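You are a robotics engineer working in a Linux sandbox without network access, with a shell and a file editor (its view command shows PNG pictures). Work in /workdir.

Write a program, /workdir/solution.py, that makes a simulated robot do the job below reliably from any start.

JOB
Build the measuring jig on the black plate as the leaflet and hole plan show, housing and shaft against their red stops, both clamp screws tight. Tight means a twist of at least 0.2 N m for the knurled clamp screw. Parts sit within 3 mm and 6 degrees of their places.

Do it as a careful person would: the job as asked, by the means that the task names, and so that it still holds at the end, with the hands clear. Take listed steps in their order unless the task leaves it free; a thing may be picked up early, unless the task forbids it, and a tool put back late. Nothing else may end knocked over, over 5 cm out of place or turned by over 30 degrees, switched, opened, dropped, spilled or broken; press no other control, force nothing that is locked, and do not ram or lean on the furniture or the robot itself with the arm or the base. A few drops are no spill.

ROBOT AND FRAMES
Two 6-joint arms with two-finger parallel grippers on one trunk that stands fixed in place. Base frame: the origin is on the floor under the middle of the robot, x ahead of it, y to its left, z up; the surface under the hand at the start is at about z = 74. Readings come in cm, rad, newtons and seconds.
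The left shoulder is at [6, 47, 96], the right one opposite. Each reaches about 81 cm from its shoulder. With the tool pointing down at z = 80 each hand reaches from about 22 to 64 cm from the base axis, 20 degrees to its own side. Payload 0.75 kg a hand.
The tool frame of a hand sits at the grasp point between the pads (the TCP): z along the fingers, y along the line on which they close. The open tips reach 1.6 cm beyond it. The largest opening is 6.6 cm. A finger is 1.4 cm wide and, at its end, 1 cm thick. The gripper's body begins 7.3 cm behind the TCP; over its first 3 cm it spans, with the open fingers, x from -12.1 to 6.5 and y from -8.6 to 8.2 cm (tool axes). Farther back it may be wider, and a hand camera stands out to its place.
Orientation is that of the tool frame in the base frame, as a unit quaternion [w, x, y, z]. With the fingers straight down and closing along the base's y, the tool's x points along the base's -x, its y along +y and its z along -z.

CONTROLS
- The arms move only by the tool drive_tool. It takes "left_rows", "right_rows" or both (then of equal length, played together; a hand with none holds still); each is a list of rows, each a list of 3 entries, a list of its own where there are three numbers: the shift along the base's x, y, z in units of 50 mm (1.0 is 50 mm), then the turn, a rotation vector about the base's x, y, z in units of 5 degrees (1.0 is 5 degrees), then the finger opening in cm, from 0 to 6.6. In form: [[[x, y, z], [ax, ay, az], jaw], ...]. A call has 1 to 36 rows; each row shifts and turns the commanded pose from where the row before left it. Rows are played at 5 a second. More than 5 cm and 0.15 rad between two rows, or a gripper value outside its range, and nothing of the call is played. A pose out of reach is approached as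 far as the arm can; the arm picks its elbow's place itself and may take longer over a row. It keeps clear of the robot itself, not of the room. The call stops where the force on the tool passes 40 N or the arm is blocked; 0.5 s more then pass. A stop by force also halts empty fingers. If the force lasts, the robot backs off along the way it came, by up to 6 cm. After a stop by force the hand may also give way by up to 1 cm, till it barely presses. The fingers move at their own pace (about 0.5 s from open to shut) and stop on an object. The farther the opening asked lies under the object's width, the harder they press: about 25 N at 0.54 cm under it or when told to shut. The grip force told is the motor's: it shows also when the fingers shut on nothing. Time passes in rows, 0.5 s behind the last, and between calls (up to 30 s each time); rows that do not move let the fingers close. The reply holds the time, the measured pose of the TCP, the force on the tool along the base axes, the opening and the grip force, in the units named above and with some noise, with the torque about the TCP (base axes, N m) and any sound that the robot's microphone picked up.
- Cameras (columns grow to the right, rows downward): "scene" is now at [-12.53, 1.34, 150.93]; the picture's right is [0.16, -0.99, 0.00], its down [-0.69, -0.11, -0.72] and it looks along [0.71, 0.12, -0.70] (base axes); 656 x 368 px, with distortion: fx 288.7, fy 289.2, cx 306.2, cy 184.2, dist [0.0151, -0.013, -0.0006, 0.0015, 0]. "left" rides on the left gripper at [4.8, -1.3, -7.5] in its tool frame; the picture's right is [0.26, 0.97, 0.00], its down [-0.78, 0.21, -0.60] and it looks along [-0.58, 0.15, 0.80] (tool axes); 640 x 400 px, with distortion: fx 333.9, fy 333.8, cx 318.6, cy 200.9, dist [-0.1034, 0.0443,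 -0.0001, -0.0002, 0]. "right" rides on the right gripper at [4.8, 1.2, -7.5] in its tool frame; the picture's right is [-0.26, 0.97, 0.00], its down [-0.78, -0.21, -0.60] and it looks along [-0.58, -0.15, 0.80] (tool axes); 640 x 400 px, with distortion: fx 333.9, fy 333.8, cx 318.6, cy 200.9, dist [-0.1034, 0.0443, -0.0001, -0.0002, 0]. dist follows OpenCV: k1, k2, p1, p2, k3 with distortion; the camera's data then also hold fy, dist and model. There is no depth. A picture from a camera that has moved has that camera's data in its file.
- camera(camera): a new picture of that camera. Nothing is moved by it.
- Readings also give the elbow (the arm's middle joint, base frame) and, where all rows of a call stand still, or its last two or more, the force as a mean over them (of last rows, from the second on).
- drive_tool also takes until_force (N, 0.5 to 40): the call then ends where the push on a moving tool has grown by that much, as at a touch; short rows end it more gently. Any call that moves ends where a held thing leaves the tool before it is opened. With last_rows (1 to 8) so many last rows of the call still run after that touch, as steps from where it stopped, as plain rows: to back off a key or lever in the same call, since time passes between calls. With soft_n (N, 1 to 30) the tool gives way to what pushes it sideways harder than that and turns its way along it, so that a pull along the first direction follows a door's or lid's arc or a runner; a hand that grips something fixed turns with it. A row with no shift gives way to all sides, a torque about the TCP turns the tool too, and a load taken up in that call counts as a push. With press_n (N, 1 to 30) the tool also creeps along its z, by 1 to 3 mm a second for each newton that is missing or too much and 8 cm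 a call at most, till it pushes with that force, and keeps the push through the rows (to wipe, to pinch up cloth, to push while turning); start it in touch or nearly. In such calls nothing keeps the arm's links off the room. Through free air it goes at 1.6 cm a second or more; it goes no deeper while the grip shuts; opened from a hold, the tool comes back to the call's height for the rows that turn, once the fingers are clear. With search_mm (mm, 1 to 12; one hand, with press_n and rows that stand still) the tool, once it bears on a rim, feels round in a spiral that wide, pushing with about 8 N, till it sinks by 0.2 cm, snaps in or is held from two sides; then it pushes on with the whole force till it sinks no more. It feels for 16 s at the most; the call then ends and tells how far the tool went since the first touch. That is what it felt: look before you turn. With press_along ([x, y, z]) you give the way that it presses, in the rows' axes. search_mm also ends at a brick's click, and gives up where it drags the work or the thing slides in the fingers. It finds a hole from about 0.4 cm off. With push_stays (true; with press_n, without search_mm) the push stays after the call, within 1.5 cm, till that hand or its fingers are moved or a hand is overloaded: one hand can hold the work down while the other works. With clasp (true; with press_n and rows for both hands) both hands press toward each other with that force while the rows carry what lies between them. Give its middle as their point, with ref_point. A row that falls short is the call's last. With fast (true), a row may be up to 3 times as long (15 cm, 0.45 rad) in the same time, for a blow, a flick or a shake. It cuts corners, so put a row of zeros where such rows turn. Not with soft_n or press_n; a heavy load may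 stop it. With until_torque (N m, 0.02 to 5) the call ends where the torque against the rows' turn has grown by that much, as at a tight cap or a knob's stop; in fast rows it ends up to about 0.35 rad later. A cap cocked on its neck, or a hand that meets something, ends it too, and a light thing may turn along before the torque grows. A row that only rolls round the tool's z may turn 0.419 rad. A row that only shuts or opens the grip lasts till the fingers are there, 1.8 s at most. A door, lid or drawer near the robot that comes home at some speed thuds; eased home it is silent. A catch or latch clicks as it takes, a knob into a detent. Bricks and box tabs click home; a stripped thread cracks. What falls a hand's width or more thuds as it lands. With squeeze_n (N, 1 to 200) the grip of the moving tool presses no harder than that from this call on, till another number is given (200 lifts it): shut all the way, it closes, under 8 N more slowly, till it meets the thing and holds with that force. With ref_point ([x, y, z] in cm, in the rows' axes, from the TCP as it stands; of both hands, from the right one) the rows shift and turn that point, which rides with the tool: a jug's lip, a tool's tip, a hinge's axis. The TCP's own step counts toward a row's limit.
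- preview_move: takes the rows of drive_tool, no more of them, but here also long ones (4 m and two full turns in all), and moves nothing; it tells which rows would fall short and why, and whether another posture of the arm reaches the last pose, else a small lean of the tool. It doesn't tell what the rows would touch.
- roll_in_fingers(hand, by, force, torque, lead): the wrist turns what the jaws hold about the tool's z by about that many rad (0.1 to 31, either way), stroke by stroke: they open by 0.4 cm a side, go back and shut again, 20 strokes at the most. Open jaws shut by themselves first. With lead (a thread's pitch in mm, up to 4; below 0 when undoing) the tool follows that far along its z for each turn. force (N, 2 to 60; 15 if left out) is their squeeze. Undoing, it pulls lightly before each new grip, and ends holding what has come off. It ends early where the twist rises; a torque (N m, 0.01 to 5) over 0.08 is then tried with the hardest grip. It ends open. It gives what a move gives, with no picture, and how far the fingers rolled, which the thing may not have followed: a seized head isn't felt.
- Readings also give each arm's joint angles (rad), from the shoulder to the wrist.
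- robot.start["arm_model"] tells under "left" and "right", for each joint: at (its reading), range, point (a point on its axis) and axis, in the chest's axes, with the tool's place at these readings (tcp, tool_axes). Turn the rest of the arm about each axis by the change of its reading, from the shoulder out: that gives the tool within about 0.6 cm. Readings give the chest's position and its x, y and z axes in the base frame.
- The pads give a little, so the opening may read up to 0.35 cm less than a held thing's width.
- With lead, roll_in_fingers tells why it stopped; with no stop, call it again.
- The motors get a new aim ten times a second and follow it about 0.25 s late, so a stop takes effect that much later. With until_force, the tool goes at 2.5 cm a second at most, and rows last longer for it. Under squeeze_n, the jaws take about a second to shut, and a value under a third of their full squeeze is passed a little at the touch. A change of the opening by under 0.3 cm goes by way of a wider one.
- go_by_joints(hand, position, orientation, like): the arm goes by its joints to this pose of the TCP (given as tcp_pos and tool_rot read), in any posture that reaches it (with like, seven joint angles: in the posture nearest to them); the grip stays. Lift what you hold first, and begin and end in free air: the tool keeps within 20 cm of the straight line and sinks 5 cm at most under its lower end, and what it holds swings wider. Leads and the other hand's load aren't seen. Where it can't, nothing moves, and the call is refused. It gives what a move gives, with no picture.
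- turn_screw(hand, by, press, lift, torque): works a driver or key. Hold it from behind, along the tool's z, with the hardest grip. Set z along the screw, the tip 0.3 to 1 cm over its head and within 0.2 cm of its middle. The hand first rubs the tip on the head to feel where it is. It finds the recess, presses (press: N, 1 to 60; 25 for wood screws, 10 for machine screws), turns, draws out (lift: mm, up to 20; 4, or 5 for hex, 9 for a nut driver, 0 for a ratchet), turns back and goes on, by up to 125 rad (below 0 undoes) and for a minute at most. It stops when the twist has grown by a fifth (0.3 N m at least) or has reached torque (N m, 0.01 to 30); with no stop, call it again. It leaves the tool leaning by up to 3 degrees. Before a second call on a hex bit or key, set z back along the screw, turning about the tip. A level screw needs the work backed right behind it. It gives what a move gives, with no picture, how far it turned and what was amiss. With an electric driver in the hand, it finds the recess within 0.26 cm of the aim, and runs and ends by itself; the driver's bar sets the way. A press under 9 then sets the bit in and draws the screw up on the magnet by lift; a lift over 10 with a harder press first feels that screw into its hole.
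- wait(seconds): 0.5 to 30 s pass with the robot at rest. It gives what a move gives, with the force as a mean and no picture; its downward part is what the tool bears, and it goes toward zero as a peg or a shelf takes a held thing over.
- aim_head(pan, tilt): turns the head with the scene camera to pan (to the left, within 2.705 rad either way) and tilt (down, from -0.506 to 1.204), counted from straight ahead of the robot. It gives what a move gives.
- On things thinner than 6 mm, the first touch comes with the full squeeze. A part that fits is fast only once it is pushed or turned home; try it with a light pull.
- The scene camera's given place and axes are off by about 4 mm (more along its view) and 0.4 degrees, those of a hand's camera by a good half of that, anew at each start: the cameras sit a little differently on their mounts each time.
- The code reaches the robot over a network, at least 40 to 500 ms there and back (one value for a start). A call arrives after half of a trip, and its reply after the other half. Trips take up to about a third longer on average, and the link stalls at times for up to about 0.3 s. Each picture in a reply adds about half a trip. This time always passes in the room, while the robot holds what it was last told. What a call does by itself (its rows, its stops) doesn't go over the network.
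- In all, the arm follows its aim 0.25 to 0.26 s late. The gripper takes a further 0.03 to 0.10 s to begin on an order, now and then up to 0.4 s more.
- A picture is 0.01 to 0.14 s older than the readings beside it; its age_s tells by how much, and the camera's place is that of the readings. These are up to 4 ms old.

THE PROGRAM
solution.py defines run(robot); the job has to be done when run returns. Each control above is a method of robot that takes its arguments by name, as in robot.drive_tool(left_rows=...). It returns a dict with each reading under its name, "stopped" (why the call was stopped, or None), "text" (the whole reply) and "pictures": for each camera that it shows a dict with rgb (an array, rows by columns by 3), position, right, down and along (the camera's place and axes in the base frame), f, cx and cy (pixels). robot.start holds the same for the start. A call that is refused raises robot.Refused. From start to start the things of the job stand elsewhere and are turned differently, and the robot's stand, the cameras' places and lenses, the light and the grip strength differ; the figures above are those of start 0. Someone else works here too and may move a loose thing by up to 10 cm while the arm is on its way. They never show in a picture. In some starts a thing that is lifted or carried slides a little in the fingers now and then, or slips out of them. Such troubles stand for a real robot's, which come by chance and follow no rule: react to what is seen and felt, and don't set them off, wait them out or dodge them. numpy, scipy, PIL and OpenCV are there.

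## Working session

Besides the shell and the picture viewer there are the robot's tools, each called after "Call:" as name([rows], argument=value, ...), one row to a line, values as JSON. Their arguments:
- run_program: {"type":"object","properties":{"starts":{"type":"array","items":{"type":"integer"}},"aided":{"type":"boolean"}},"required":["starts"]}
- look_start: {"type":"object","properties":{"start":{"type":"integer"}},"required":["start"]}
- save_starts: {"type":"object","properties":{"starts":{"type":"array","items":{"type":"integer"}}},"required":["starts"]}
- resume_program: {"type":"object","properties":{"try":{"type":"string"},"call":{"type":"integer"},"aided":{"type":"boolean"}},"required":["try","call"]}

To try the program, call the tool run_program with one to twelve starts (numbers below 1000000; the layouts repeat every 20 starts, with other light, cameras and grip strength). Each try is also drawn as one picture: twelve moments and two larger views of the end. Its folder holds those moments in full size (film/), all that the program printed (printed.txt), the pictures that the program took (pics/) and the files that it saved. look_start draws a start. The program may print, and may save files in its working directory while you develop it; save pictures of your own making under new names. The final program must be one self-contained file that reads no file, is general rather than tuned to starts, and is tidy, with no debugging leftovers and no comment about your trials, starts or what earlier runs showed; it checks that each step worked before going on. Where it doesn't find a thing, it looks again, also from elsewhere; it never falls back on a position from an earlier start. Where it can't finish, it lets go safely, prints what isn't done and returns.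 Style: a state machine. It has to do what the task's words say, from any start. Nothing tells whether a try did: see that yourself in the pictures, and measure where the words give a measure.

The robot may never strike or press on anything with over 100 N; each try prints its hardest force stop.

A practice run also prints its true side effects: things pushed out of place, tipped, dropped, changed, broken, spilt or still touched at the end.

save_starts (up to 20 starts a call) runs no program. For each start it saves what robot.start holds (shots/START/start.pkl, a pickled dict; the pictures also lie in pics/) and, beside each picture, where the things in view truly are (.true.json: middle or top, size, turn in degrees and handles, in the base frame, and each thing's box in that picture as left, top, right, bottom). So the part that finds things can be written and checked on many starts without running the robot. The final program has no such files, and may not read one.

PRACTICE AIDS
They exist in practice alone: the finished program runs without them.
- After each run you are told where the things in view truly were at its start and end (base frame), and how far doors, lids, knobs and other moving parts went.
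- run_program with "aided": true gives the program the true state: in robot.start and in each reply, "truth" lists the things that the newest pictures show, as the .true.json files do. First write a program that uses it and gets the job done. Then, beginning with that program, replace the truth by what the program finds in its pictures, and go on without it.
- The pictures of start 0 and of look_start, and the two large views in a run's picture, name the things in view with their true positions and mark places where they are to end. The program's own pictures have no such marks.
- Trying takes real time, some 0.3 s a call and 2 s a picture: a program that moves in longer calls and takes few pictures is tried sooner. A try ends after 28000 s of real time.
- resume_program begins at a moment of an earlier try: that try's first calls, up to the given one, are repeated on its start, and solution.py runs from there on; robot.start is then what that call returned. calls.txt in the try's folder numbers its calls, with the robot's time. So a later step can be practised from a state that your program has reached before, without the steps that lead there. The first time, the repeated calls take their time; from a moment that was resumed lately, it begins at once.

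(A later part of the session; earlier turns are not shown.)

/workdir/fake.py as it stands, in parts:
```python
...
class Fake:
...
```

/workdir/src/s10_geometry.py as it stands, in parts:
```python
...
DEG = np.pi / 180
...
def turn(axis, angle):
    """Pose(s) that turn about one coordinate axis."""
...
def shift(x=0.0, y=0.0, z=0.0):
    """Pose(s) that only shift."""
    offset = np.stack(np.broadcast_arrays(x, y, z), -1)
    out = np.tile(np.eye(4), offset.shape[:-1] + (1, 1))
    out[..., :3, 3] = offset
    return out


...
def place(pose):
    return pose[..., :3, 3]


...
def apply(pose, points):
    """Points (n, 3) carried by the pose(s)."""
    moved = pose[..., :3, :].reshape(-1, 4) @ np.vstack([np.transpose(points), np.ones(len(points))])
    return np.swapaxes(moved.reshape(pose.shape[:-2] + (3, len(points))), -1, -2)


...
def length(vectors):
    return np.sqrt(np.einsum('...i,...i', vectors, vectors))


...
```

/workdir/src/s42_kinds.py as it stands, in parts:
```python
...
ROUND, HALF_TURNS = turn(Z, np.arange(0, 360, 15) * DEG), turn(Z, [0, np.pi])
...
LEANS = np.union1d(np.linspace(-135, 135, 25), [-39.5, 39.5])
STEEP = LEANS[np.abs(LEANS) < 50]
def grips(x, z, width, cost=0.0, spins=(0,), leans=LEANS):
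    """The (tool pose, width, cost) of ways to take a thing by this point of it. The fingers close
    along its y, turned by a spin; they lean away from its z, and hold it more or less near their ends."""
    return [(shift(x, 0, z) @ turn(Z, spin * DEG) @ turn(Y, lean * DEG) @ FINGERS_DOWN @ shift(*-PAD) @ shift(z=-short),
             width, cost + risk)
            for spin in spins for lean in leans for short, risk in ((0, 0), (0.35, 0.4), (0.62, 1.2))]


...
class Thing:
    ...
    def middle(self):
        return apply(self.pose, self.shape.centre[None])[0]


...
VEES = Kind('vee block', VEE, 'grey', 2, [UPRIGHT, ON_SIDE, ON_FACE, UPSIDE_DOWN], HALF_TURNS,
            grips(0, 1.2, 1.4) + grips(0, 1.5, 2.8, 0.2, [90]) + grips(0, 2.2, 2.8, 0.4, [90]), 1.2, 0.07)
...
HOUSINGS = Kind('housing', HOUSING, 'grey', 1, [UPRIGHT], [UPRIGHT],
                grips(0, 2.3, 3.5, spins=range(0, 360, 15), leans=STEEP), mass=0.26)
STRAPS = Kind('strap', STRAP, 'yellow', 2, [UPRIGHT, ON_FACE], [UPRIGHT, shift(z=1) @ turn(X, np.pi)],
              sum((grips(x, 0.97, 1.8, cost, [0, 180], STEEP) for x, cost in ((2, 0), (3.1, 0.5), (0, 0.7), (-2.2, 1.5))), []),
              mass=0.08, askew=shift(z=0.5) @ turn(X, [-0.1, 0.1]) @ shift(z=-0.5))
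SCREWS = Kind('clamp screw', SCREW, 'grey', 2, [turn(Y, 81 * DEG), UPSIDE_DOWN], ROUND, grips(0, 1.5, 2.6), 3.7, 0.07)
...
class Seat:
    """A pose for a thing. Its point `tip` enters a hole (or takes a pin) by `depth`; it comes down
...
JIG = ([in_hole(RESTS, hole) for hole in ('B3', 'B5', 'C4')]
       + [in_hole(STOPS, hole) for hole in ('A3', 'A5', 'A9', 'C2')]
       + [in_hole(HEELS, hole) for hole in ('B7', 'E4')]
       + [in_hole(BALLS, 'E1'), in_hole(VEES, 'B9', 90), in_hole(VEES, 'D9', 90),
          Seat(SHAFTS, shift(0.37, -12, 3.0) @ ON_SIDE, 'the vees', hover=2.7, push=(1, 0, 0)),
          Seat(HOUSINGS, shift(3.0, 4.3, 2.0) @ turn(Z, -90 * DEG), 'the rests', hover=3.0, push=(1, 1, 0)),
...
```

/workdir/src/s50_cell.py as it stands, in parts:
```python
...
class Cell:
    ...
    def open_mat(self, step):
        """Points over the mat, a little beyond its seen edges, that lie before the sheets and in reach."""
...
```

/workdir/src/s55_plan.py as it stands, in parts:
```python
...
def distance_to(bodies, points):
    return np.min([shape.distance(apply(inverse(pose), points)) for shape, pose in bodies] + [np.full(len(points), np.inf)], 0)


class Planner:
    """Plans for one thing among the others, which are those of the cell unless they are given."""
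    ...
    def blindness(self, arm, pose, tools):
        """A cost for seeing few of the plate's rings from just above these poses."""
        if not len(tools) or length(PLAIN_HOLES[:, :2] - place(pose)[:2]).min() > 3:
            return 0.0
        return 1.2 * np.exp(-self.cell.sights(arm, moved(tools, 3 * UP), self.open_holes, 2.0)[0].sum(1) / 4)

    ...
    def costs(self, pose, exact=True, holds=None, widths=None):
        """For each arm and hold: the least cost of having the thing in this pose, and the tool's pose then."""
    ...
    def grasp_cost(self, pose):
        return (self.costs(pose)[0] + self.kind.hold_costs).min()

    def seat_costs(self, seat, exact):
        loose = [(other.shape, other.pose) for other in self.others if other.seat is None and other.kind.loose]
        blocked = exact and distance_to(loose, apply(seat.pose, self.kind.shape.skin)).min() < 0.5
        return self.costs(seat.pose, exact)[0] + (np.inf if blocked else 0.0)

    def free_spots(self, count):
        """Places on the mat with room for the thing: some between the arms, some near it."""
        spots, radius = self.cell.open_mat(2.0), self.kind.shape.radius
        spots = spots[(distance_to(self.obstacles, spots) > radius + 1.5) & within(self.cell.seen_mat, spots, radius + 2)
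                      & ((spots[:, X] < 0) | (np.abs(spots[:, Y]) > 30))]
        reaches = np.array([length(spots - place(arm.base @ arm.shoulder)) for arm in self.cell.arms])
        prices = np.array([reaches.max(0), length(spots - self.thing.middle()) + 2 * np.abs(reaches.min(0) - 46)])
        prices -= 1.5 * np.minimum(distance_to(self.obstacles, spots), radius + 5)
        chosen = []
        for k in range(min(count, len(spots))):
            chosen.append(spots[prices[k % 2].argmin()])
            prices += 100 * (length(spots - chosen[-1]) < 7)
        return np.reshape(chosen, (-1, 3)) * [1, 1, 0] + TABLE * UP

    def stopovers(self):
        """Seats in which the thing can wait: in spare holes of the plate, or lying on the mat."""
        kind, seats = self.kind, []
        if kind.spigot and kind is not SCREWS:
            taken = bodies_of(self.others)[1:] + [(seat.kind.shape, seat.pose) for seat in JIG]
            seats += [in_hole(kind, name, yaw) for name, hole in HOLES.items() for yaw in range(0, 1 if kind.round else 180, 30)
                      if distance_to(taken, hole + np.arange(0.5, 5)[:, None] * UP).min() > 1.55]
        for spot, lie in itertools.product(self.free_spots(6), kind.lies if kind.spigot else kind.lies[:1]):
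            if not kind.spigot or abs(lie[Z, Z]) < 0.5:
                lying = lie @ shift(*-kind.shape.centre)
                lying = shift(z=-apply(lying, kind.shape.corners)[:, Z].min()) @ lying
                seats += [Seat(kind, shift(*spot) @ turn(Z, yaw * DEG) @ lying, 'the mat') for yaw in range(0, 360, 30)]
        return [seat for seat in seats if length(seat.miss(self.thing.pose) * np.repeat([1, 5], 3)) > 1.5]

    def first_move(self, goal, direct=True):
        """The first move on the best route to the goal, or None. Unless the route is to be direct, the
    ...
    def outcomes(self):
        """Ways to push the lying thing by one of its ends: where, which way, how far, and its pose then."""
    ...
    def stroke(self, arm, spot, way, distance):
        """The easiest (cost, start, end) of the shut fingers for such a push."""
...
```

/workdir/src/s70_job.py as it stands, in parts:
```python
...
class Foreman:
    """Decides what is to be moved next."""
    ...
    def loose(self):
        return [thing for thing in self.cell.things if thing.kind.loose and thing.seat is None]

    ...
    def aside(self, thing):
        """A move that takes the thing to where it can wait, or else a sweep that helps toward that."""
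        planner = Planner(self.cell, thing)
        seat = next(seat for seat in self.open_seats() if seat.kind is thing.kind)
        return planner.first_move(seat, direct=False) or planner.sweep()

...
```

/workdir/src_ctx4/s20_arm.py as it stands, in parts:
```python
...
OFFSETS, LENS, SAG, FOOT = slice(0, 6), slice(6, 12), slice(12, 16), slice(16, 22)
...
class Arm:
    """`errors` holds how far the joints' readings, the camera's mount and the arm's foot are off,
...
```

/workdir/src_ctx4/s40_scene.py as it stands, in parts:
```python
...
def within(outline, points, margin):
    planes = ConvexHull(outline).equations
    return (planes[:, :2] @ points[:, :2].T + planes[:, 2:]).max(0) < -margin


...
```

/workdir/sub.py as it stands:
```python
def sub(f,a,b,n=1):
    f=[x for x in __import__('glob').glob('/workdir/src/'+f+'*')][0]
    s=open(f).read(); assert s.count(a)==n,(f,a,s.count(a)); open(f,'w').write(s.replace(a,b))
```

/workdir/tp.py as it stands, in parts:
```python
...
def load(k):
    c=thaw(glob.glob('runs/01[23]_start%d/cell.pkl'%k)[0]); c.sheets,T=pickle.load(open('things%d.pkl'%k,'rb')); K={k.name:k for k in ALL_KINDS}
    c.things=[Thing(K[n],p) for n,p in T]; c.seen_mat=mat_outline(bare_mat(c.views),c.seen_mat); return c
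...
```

```bash
cd /workdir; pkill -f tp.py; sleep 1; export OPENBLAS_NUM_THREADS=1; (timeout 100 python3 -u -m cProfile -o p.prof tp.py 0 > a.txt 2>&1 &  timeout 100 python3 -u tp.py 10 > b.txt 2>&1; wait; cat a.txt b.txt); python3 -c "
import pstats; pstats.Stats('p.prof').sort_stats('cumtime').print_stats(22)" | tail -28 | cut -c1-150
```

```text
== 0 [46  5]
 stop>A9 l 3.6 39d 39d; vee>E7 l 6.0 11d 11d;== 10 [56  0]
 stop>A5 l 5.4 45d 45d; stop>E5 l 7.7 23c 23c; ball>E1 l 10.3 44c 45d; vee>E5 l 10.1 34d 34d; vee>E7 l 11.5 46c 45c; SWEEP housi [-10.6 -29.9  -0.6] r   0c [-7.8  2.8  0. ] 0.0; SWEEP housi [-17.  -29.2  -0.6] r   0c [-3.2 -7.6  0. ] 0.1;Traceback (most recent call last):
  File "<string>", line 2, in <module>
    import pstats; pstats.Stats('p.prof').sort_stats('cumtime').print_stats(22)
                   ~~~~~~~~~~~~^^^^^^^^^^
    self.init(arg)
    ~~~~~~~~~^^^^^
    self.load_stats(arg)
    ~~~~~~~~~~~~~~~^^^^^
    with open(arg, 'rb') as f:
         ~~~~^^^^^^^^^^^
FileNotFoundError: [Errno 2] No such file or directory: 'p.prof'
```

```bash
cd /workdir; export OPENBLAS_NUM_THREADS=1; python3 - <<'E'
from sub import sub
sub('s42',"spins=(0,), leans=LEANS):","spins=(0,), leans=LEANS, depths=slice(3)):")
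sub('s42',"((0, 0), (0.35, 0.4), (0.62, 1.2))]","((0, 0), (0.35, 0.4), (0.62, 1.2))[depths]]")
sub('s42',"grips(0, 2.3, 3.5, spins=range(0, 360, 15), leans=STEEP)","grips(0, 2.45, 3.5, 0, range(0, 360, 15), STEEP, slice(1))")
sub('s55',"""                own[np.isfinite(own)] += self.blindness(arm, pose, flat[np.isfinite(own)])
""","""                own[np.isfinite(own)] += self.blindness(arm, pose, flat[np.isfinite(own)])
        else:
            costs += UNCHECKED_COST
""")
sub('s55',"STOPOVER_COST = 5.0","STOPOVER_COST, UNCHECKED_COST = 5.0, 1.0")
sub('s55',"""        return (self.costs(pose)[0] + self.kind.hold_costs).min()
""","""        \"\"\"About the least cost of taking the thing from this pose.\"\"\"
        kind = self.kind
        for some in np.split(np.argsort((self.costs(pose, False)[0] + kind.hold_costs).min(0)), [6, 30]):
            cost = (self.costs(pose, True, kind.holds[some], kind.widths[some])[0] + kind.hold_costs[some]).min(initial=np.inf)
            if np.isfinite(cost):
                break
        return cost
""")
sub('s55',"""        while True:
            onward""","""        while len(exact) < 40:
            onward""")
sub('s70',"""                plain = Planner(self.cell, thing, then).grasp_cost(thing.pose)
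""","")
sub('s70',"""                move = self.aside(thing) if later > 5 and later >= plain + 1 else None
""","""                hindered = later > 5 and later >= Planner(self.cell, thing, then).grasp_cost(thing.pose) + 1
                move = self.aside(thing) if hindered else None
""")
E
cat > tq.py <<'E'
from tp import *
c=load(10); F=Foreman(c)
for s in JIG[:13]:
    th=[t for t in F.loose() if t.kind is s.kind][0]; th.pose,th.seat=s.pose,s
th=[t for t in F.loose() if t.kind is HOUSINGS][0]; P=Planner(c,th); t=time.time()
print(P.free_spots(6),c.seen_mat.round())
for ex in(False,True): print(P.seat_costs(JIG[13],ex).min(1),P.costs(th.pose,ex)[0].min(1),time.time()-t)
print(P.first_move(JIG[13]),time.time()-t)
E
timeout 200 python3 tq.py
```

```text
[[-12. -26.  -2.]
 [-10. -56.  -2.]
 [-10.  50.  -2.]
 [ -4. -52.  -2.]
 [ -2.  50.  -2.]
 [  2. -56.  -2.]] [[ 35. -58.]
 [ 39.  -2.]
 [ 39.   1.]
 [ 37.  56.]
 [ 36.  63.]
 [ 34.  64.]
 [ 23.  65.]
 [  9.  65.]
 [ -9.  64.]
 [-15.  64.]
 [-19.  52.]
 [-21.  42.]
 [-21. -41.]
 [-21. -44.]
 [-21. -64.]
 [-18. -65.]
 [ 19. -65.]]
[2.08  inf] [inf  1.] 0.030943632125854492
[1.31  inf] [inf  0.] 0.204115629196167
None 0.5935781002044678
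```

```bash
cd /workdir; export OPENBLAS_NUM_THREADS=1; python3 - <<'E'
from sub import sub
sub('s55',"""        spots, radius = self.cell.open_mat(2.0), self.kind.shape.radius
        spots = spots[(distance_to(self.obstacles, spots) > radius + 1.5) & within(self.cell.seen_mat, spots, radius + 2)
                      & ((spots[:, X] < 0) | (np.abs(spots[:, Y]) > 30))]
        reaches = np.array([length(spots - place(arm.base @ arm.shoulder)) for arm in self.cell.arms])
        prices = np.array([reaches.max(0), length(spots - self.thing.middle()) + 2 * np.abs(reaches.min(0) - 46)])
        prices -= 1.5 * np.minimum(distance_to(self.obstacles, spots), radius + 5)
""","""        spots = self.cell.open_mat(1.0)
        spots = spots[within(self.cell.seen_mat, spots, 5.5) & ((spots[:, X] < 0) | (np.abs(spots[:, Y]) > 30))]
        room = np.minimum(distance_to(self.obstacles, spots), self.kind.shape.radius + 4)
        spots, room = spots[room > 4.5], room[room > 4.5]
        reaches = np.array([length(spots - place(arm.base @ arm.shoulder)) for arm in self.cell.arms])
        prices = np.array([reaches.max(0), length(spots - self.thing.middle()) + 2 * np.abs(reaches.min(0) - 46)]) - 1.5 * room
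""")
sub('s55',"""                seats += [Seat(kind, shift(*spot) @ turn(Z, yaw * DEG) @ lying, 'the mat') for yaw in range(0, 360, 30)]
""","""                for pose in shift(*spot) @ ROUND[::2] @ lying:
                    skin = apply(pose, kind.shape.skin[::4])
                    if distance_to(self.obstacles, skin).min() > 1.2 and within(self.cell.seen_mat, skin, 1.0).all():
                        seats.append(Seat(kind, pose, 'the mat'))
""")
E
(timeout 400 python3 -u tp.py 2,0,1,3,6,7 > a.txt 2>&1 &  timeout 400 python3 -u tp.py 10,11,12,16,17,18 > b.txt 2>&1; wait; cat a.txt b.txt)
```

```text
== 2 [56 -5]
 early SWEEP strap [ 16.5 -42.1  -1.6] r  35d [-4.3 -3.9  0. ] 1.6; early SWEEP vee [11.  18.3 -1.3] l  42c [1.6 1.7 0. ] inf; early SWEEP vee [11.4 18.9 -1.3] l  35c [1.1 2.  0. ] inf; early SWEEP vee [11.6 19.9 -1.3] l  42c [1.3 1.9 0. ] inf; rest> mat l 10.7  5d 11c; rest>C4 r 4.9 45c 45d; stop>A3 l 4.8 45d 45d; stop>E2 l 9.7 22c 23c; stop>A5 r 4.1 39d 39d; stop>E3 l 7.6 22c 23c; vee>E3 l 9.1 22d 23d; SWEEP vee [11.9 20.6 -1.3] l  42c [1.7 1.5 0. ] inf; NO ROUTE vee block D9 [array([12.5, 21. , -1.3])] strap>B6 r 6.2 34d 34d; screw> mat r 11.2 31c 31c;
  moves 28 cpu 104
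== 0 [46  5]
 stop>A9 l 3.6 39d 39d; vee>E7 l 6.1 11d 11d; housi>ests r 3.7 40d 39d; strap> mat r 7.1  3c  0c; screw> mat r 7.8  3c  2c;
  moves 21 cpu 62
== 1 [46  5]
 early SWEEP strap [13.2  2.9 -1.5] l  35c [-4.3 -0.2  0. ] 2.0; early strap> mat l 11.0 34d 34d; early SWEEP vee [12.4 -2.5 -0.6] l  35d [-0.7 -2.2  0. ] 2.7; stop>A9 l 3.9 39d 39d; vee> mat l 15.4 34c 34c; vee>D9 r 4.8 45c 45d; housi>ests r 4.3 40c 40c; screw>D4 r 3.7 24c 56d;
  moves 22 cpu 66
== 3 [41  0]
 rest>C4 l 4.4 45c 45d; stop>A9 l 4.6 46d 45d; vee>E6 l 5.8 11c 11c; vee>D9 l 3.6 34c 34c; NO ROUTE strap D4 [array([19.8, -3.5, -1.6])] screw> mat r 7.9  2d  2d; screw> mat r 7.4  3c  2c;
  moves 21 cpu 81
== 6 [51  0]
 stop>E5 l 6.4 22c 23c; heel>B7 l 4.4 44d 45d; ball>E1 l 6.6 32d 56c; vee>E6 l 7.2 23c 23c; NO ROUTE vee block D9 [] NO ROUTE strap D4 [array([13.9, -7. , -1.6])] screw> mat r 8.6  9c  9c;
  moves 21 cpu 52
== 7 [46  5]
 rest> mat l 10.0  1c  0c; rest>C4 l 4.5 45c 45d;== 10 [56  0]
 stop>A5 l 5.4 45d 45d; stop>E5 l 7.7 23c 23c; ball>E1 l 10.3 44c 45d; vee>E5 l 10.1 34d 34d; vee>E7 l 11.5 46c 45c; housi> mat r 8.0 11c 11c; strap>B6 r 6.9 34d 34d; strap>D4 l 4.6 40d 39d; NO ROUTE clamp screw D4 [array([ 14.7, -28.4,  -1.2])]
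  moves 22 cpu 63
== 11 [41 20]
 screw>B6 r 6.1 29c 56d; screw> mat l 11.0 20d 13d;
  moves 19 cpu 61
== 12 [46  5]
 rest> mat l 11.8 22d 23d; rest>C4 l 4.1 45c 45d; stop>A9 l 3.7 39d 39d; vee>E8 l 9.4 40d 39d; vee>E8 l 10.2 21d 56c; strap> mat r 7.8  0d  0c; strap> mat r 12.5 23d 23d; screw>D4 r 4.0 25d 56c;
  moves 23 cpu 66
== 16 [36  5]
 vee>B9 l 4.0 34d 34d; strap>D4 r 6.1 23d 23d; screw>B6 r 3.7 41c 39d; screw>D4 l 5.5 29c 56d;
  moves 18 cpu 63
== 17 [41 10]
 strap> mat r 14.3 40d 39d; screw>D4 r 3.5 42c 39d;
  moves 19 cpu 51
== 18 [46  5]
 rest> mat l 9.8  6d 11c; rest>B5 l 4.0 45c 45d; rest> mat l 10.4 11c 11c; rest>C4 l 4.0 45c 45d; stop>A9 l 4.0 40d 39d; vee>E6 l 6.3 11c 11c; vee>D9 l 3.5 30d 45c; strap> mat r 5.9  1c  0c; screw>B6 r 4.0 24c 56d; screw> mat r 9.9 26d 20d;
  moves 23 cpu 59
```

```bash
cd /workdir; export OPENBLAS_NUM_THREADS=1; cat > tq.py <<'E'
from tp import *
for k,K,at in[(3,STRAPS,(19.8,-3.5)),(6,STRAPS,(13.9,-7)),(10,SCREWS,(14.7,-28.4)),(2,VEES,(11,18.3)),(7,STRAPS,(17.5,-12))]:
    c=load(k); th=min((t for t in c.things if t.kind is K),key=lambda t:length(t.middle()[:2]-at)); P=Planner(c,th); print('==',k,th.middle(),th.pose[:3,0],th.pose[:3,2],[place(s)[:2].round(1) for s in c.sheets],P.costs(th.pose,False)[0].min(1),P.grasp_cost(th.pose))
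    print('  near',[(t.kind.name,t.middle().round(1)) for t in c.things if t is not th and length(t.middle()-th.middle())<14])
    t=time.time()
    for spot,way,d,after in P.outcomes():
        free=distance_to(P.obstacles,apply(shift(z=.4)@after,K.shape.skin)).min()
        s=[P.stroke(a,spot,way,d)[0] for a in c.arms]
        if np.isfinite(s).any(): print('  ',spot[:2].round(1),way[:2].round(1),'%.1f free %.1f'%(d,free),np.array(s),'%.1f'%P.grasp_cost(after))
    print(time.time()-t)
E
timeout 300 python3 tq.py
```

```text
== 3 [19.81 -3.5  -1.64] [ 0.47 -0.88 -0.  ] [-0.03 -0.02  1.  ] [array([ 25.6, -27.6]), array([28. , 24.4])] [inf inf] inf
  near [('clamp screw', array([ 14.5, -15.1,  -1. ])), ('vee block', array([15.8,  9. ,  0.1]))]
6.160274982452393
== 6 [13.92 -6.97 -1.63] [-0.75  0.66  0.  ] [-0.02 -0.03  1.  ] [array([23.1, 31.3]), array([ 24.1, -21.5])] [inf inf] inf
  near []
6.7136549949646
== 10 [ 14.67 -28.35  -1.17] [ 0.04 -0.16 -0.99] [ 0.27 -0.95  0.16] [array([ 23.1, -23.8]), array([23.8, 26.2])] [ inf 3.92] inf
  near [('screw rack', array([ 11.5, -26.5,  -0. ])), ('clamp screw', array([  3.5, -25.8,  -1.1]))]
9.659924983978271
== 2 [10.95 18.3  -1.32] [0.96 0.29 0.  ] [ 0.29 -0.96  0.  ] [array([26.9, 23.8]), array([ 22.6, -23.4])] [inf inf] inf
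  near [('stop pin', array([ 8.4, 30. ,  1.7]))]
   [11.4 17. ] [0.7 0.7] 1.8 free 0.5 [4.45  inf] inf
   [11.4 17. ] [0.7 0.7] 3.0 free 0.5 [4.5 inf] inf
   [10.6 19.6] [0.7 0.7] 1.8 free 0.3 [3.5 inf] inf
   [10.6 19.6] [0.7 0.7] 3.0 free 0.2 [3.57  inf] inf
   [10.6 19.6] [1.  0.3] 1.8 free 0.8 [3.49  inf] inf
7.947068691253662
== 7 [ 17.52 -12.01  -1.49] [ 0.55  0.83 -0.  ] [ 0.01 -0.01  1.  ] [array([27.6, 20.7]), array([ 23.7, -31.4])] [ inf 2.41] 6.6239896469912365
  near [('reference ball', array([14.7, -3. ,  1.3]))]
   [ 16.2 -14.1] [-0.4  0.9] 2.3 free 2.8 [ inf 2.66] 3.6
   [ 16.2 -14.1] [-0.4  0.9] 3.8 free 3.1 [ inf 3.21] 7.6
   [ 16.2 -14.1] [-0.4  0.9] 5.3 free 3.7 [ inf 3.36] inf
   [ 16.2 -14.1] [-0.8  0.6] 2.3 free 3.6 [ inf 3.46] 3.4
   [ 16.2 -14.1] [-0.8  0.6] 3.8 free 3.3 [ inf 3.39] 3.2
   [ 16.2 -14.1] [-0.8  0.6] 5.3 free 2.1 [ inf 3.39] 3.4
   [ 16.2 -14.1] [ 1.  -0.1] 2.3 free 4.2 [ inf 3.01] inf
   [ 16.2 -14.1] [ 1.  -0.1] 3.8 free 2.9 [ inf 5.03] inf
   [ 16.2 -14.1] [ 0.8 -0.6] 2.3 free 4.2 [ inf 2.68] inf
   [ 16.2 -14.1] [ 0.8 -0.6] 3.8 free 3.5 [ inf 3.35] inf
   [ 16.2 -14.1] [ 0.8 -0.6] 5.3 free 2.3 [ inf 3.47] inf
   [ 16.2 -14.1] [ 0.4 -0.9] 2.3 free 3.3 [ inf 3.27] inf
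   [ 16.2 -14.1] [ 0.4 -0.9] 3.8 free 3.9 [ inf 3.26] inf
   [ 16.2 -14.1] [ 0.4 -0.9] 5.3 free 4.1 [ inf 3.25] inf
6.481526136398315
```

```bash
cd /workdir; export OPENBLAS_NUM_THREADS=1; python3 - <<'E'
from fake import *
S=pickle.load(open('shots/0/start.pkl','rb'))
m=S['arm_model']['left']; print(m['range'],m['at'])
a=Arm(Fake(S),'left'); print(a.joints.round(4))
for f in sorted(glob.glob('runs/01[23]_start*/cell.pkl')):
    D=pickle.load(open(f,'rb')); print(f[5:16],[e[OFFSETS].round(3).tolist() for b,e in D['arms'].values()])
E
grep -l preview runs/00*/calls.txt; grep -h -i -A3 "preview\|short" runs/00[3-5]_start0/printed.txt | cut -c1-400 | head -30
```

```text
[[-3.05433, 3.05433], [-1.81514, 1.22173], [0.0, 0.0], [0.03491, 3.10669], [-3.05433, 3.05433], [-1.8326, 2.19911], [-3.05433, 3.05433]] [0.34819, 0.19495, 0.0, 1.54549, 0.00297, 1.41337, 0.3468]
[-0.35  0.39  1.35 -0.    1.41 -0.35]
012_start16 [[-0.001, -0.003, -0.005, -0.031, -0.021, -0.013], [-0.003, 0.001, 0.008, -0.019, -0.002, 0.007]]
012_start17 [[-0.03, 0.004, -0.006, 0.075, 0.007, -0.001], [-0.006, 0.002, -0.004, -0.014, 0.036, 0.03]]
012_start2/ [[0.019, -0.001, -0.003, -0.03, 0.012, -0.0], [0.034, 0.004, -0.004, -0.065, -0.053, 0.043]]
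012_start6/ [[-0.033, 0.004, -0.006, 0.055, -0.028, -0.007], [-0.039, 0.002, -0.014, 0.075, 0.065, -0.008]]
013_start0/ [[0.004, 0.004, 0.001, -0.014, 0.043, 0.009], [0.002, -0.002, 0.01, 0.001, 0.005, -0.02]]
013_start1/ [[0.004, 0.001, -0.002, -0.024, 0.018, 0.017], [0.01, 0.003, -0.003, -0.037, 0.014, -0.011]]
013_start10 [[-0.03, 0.012, -0.008, 0.093, 0.012, -0.05], [-0.015, 0.006, -0.001, 0.044, 0.027, 0.004]]
013_start11 [[-0.012, 0.002, -0.003, 0.064, 0.025, -0.015], [0.03, 0.005, -0.007, -0.066, -0.031, -0.018]]
013_start12 [[-0.019, 0.005, -0.004, 0.05, -0.018, -0.042], [-0.003, -0.001, -0.004, -0.013, 0.001, 0.037]]
013_start18 [[-0.002, 0.002, -0.001, -0.018, -0.023, -0.035], [-0.005, -0.001, 0.002, -0.013, 0.006, 0.022]]
013_start3/ [[-0.044, -0.003, -0.006, 0.109, -0.063, 0.021], [-0.005, 0.005, -0.004, -0.016, 0.004, -0.012]]
013_start7/ [[-0.004, -0.015, -0.004, 0.027, 0.023, 0.02], [0.01, -0.004, 0.002, -0.013, -0.018, 0.025]]
runs/003_start0/calls.txt
{'stopped': None, 'text': 'right hand would fall short: row 1 (row 1: the arm is stretched; short by 36.1 cm and 0.0 rad; no clear posture reaches the last pose from here)', 'right hand would fall short': 'row 1 (row 1: the arm is stretched; short by 36.1 cm and 0.0 rad; no clear posture reaches the last pose from here)', 'truth': [{'name': 'blue rest post', 'centre': [29.5, 18.0, 75.6], 'size': [
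```

```bash
cd /workdir && wc -l src/*.py && cat build.sh
```

```text
    17 src/dev_log.py
   162 src/s10_geometry.py
   173 src/s15_shapes.py
   169 src/s20_arm.py
   183 src/s30_view.py
   130 src/s35_fit.py
   111 src/s40_scene.py
   122 src/s42_kinds.py
   227 src/s45_find.py
   274 src/s50_cell.py
   223 src/s55_plan.py
    55 src/s70_job.py
    13 src/x10.py
    33 src/x6.py
    21 src/x7.py
    28 src/x78.py
     6 src/x8.py
    15 src/x9.py
    55 src/x_common.py
  2017 total
#!/bin/bash
# usage: build.sh [extra files in src without .py]
cd /workdir/src; cat s[0-9]*.py $(for f in "$@"; do echo $f.py; done) > ../solution.py; cd ..; python3 lint.py
```

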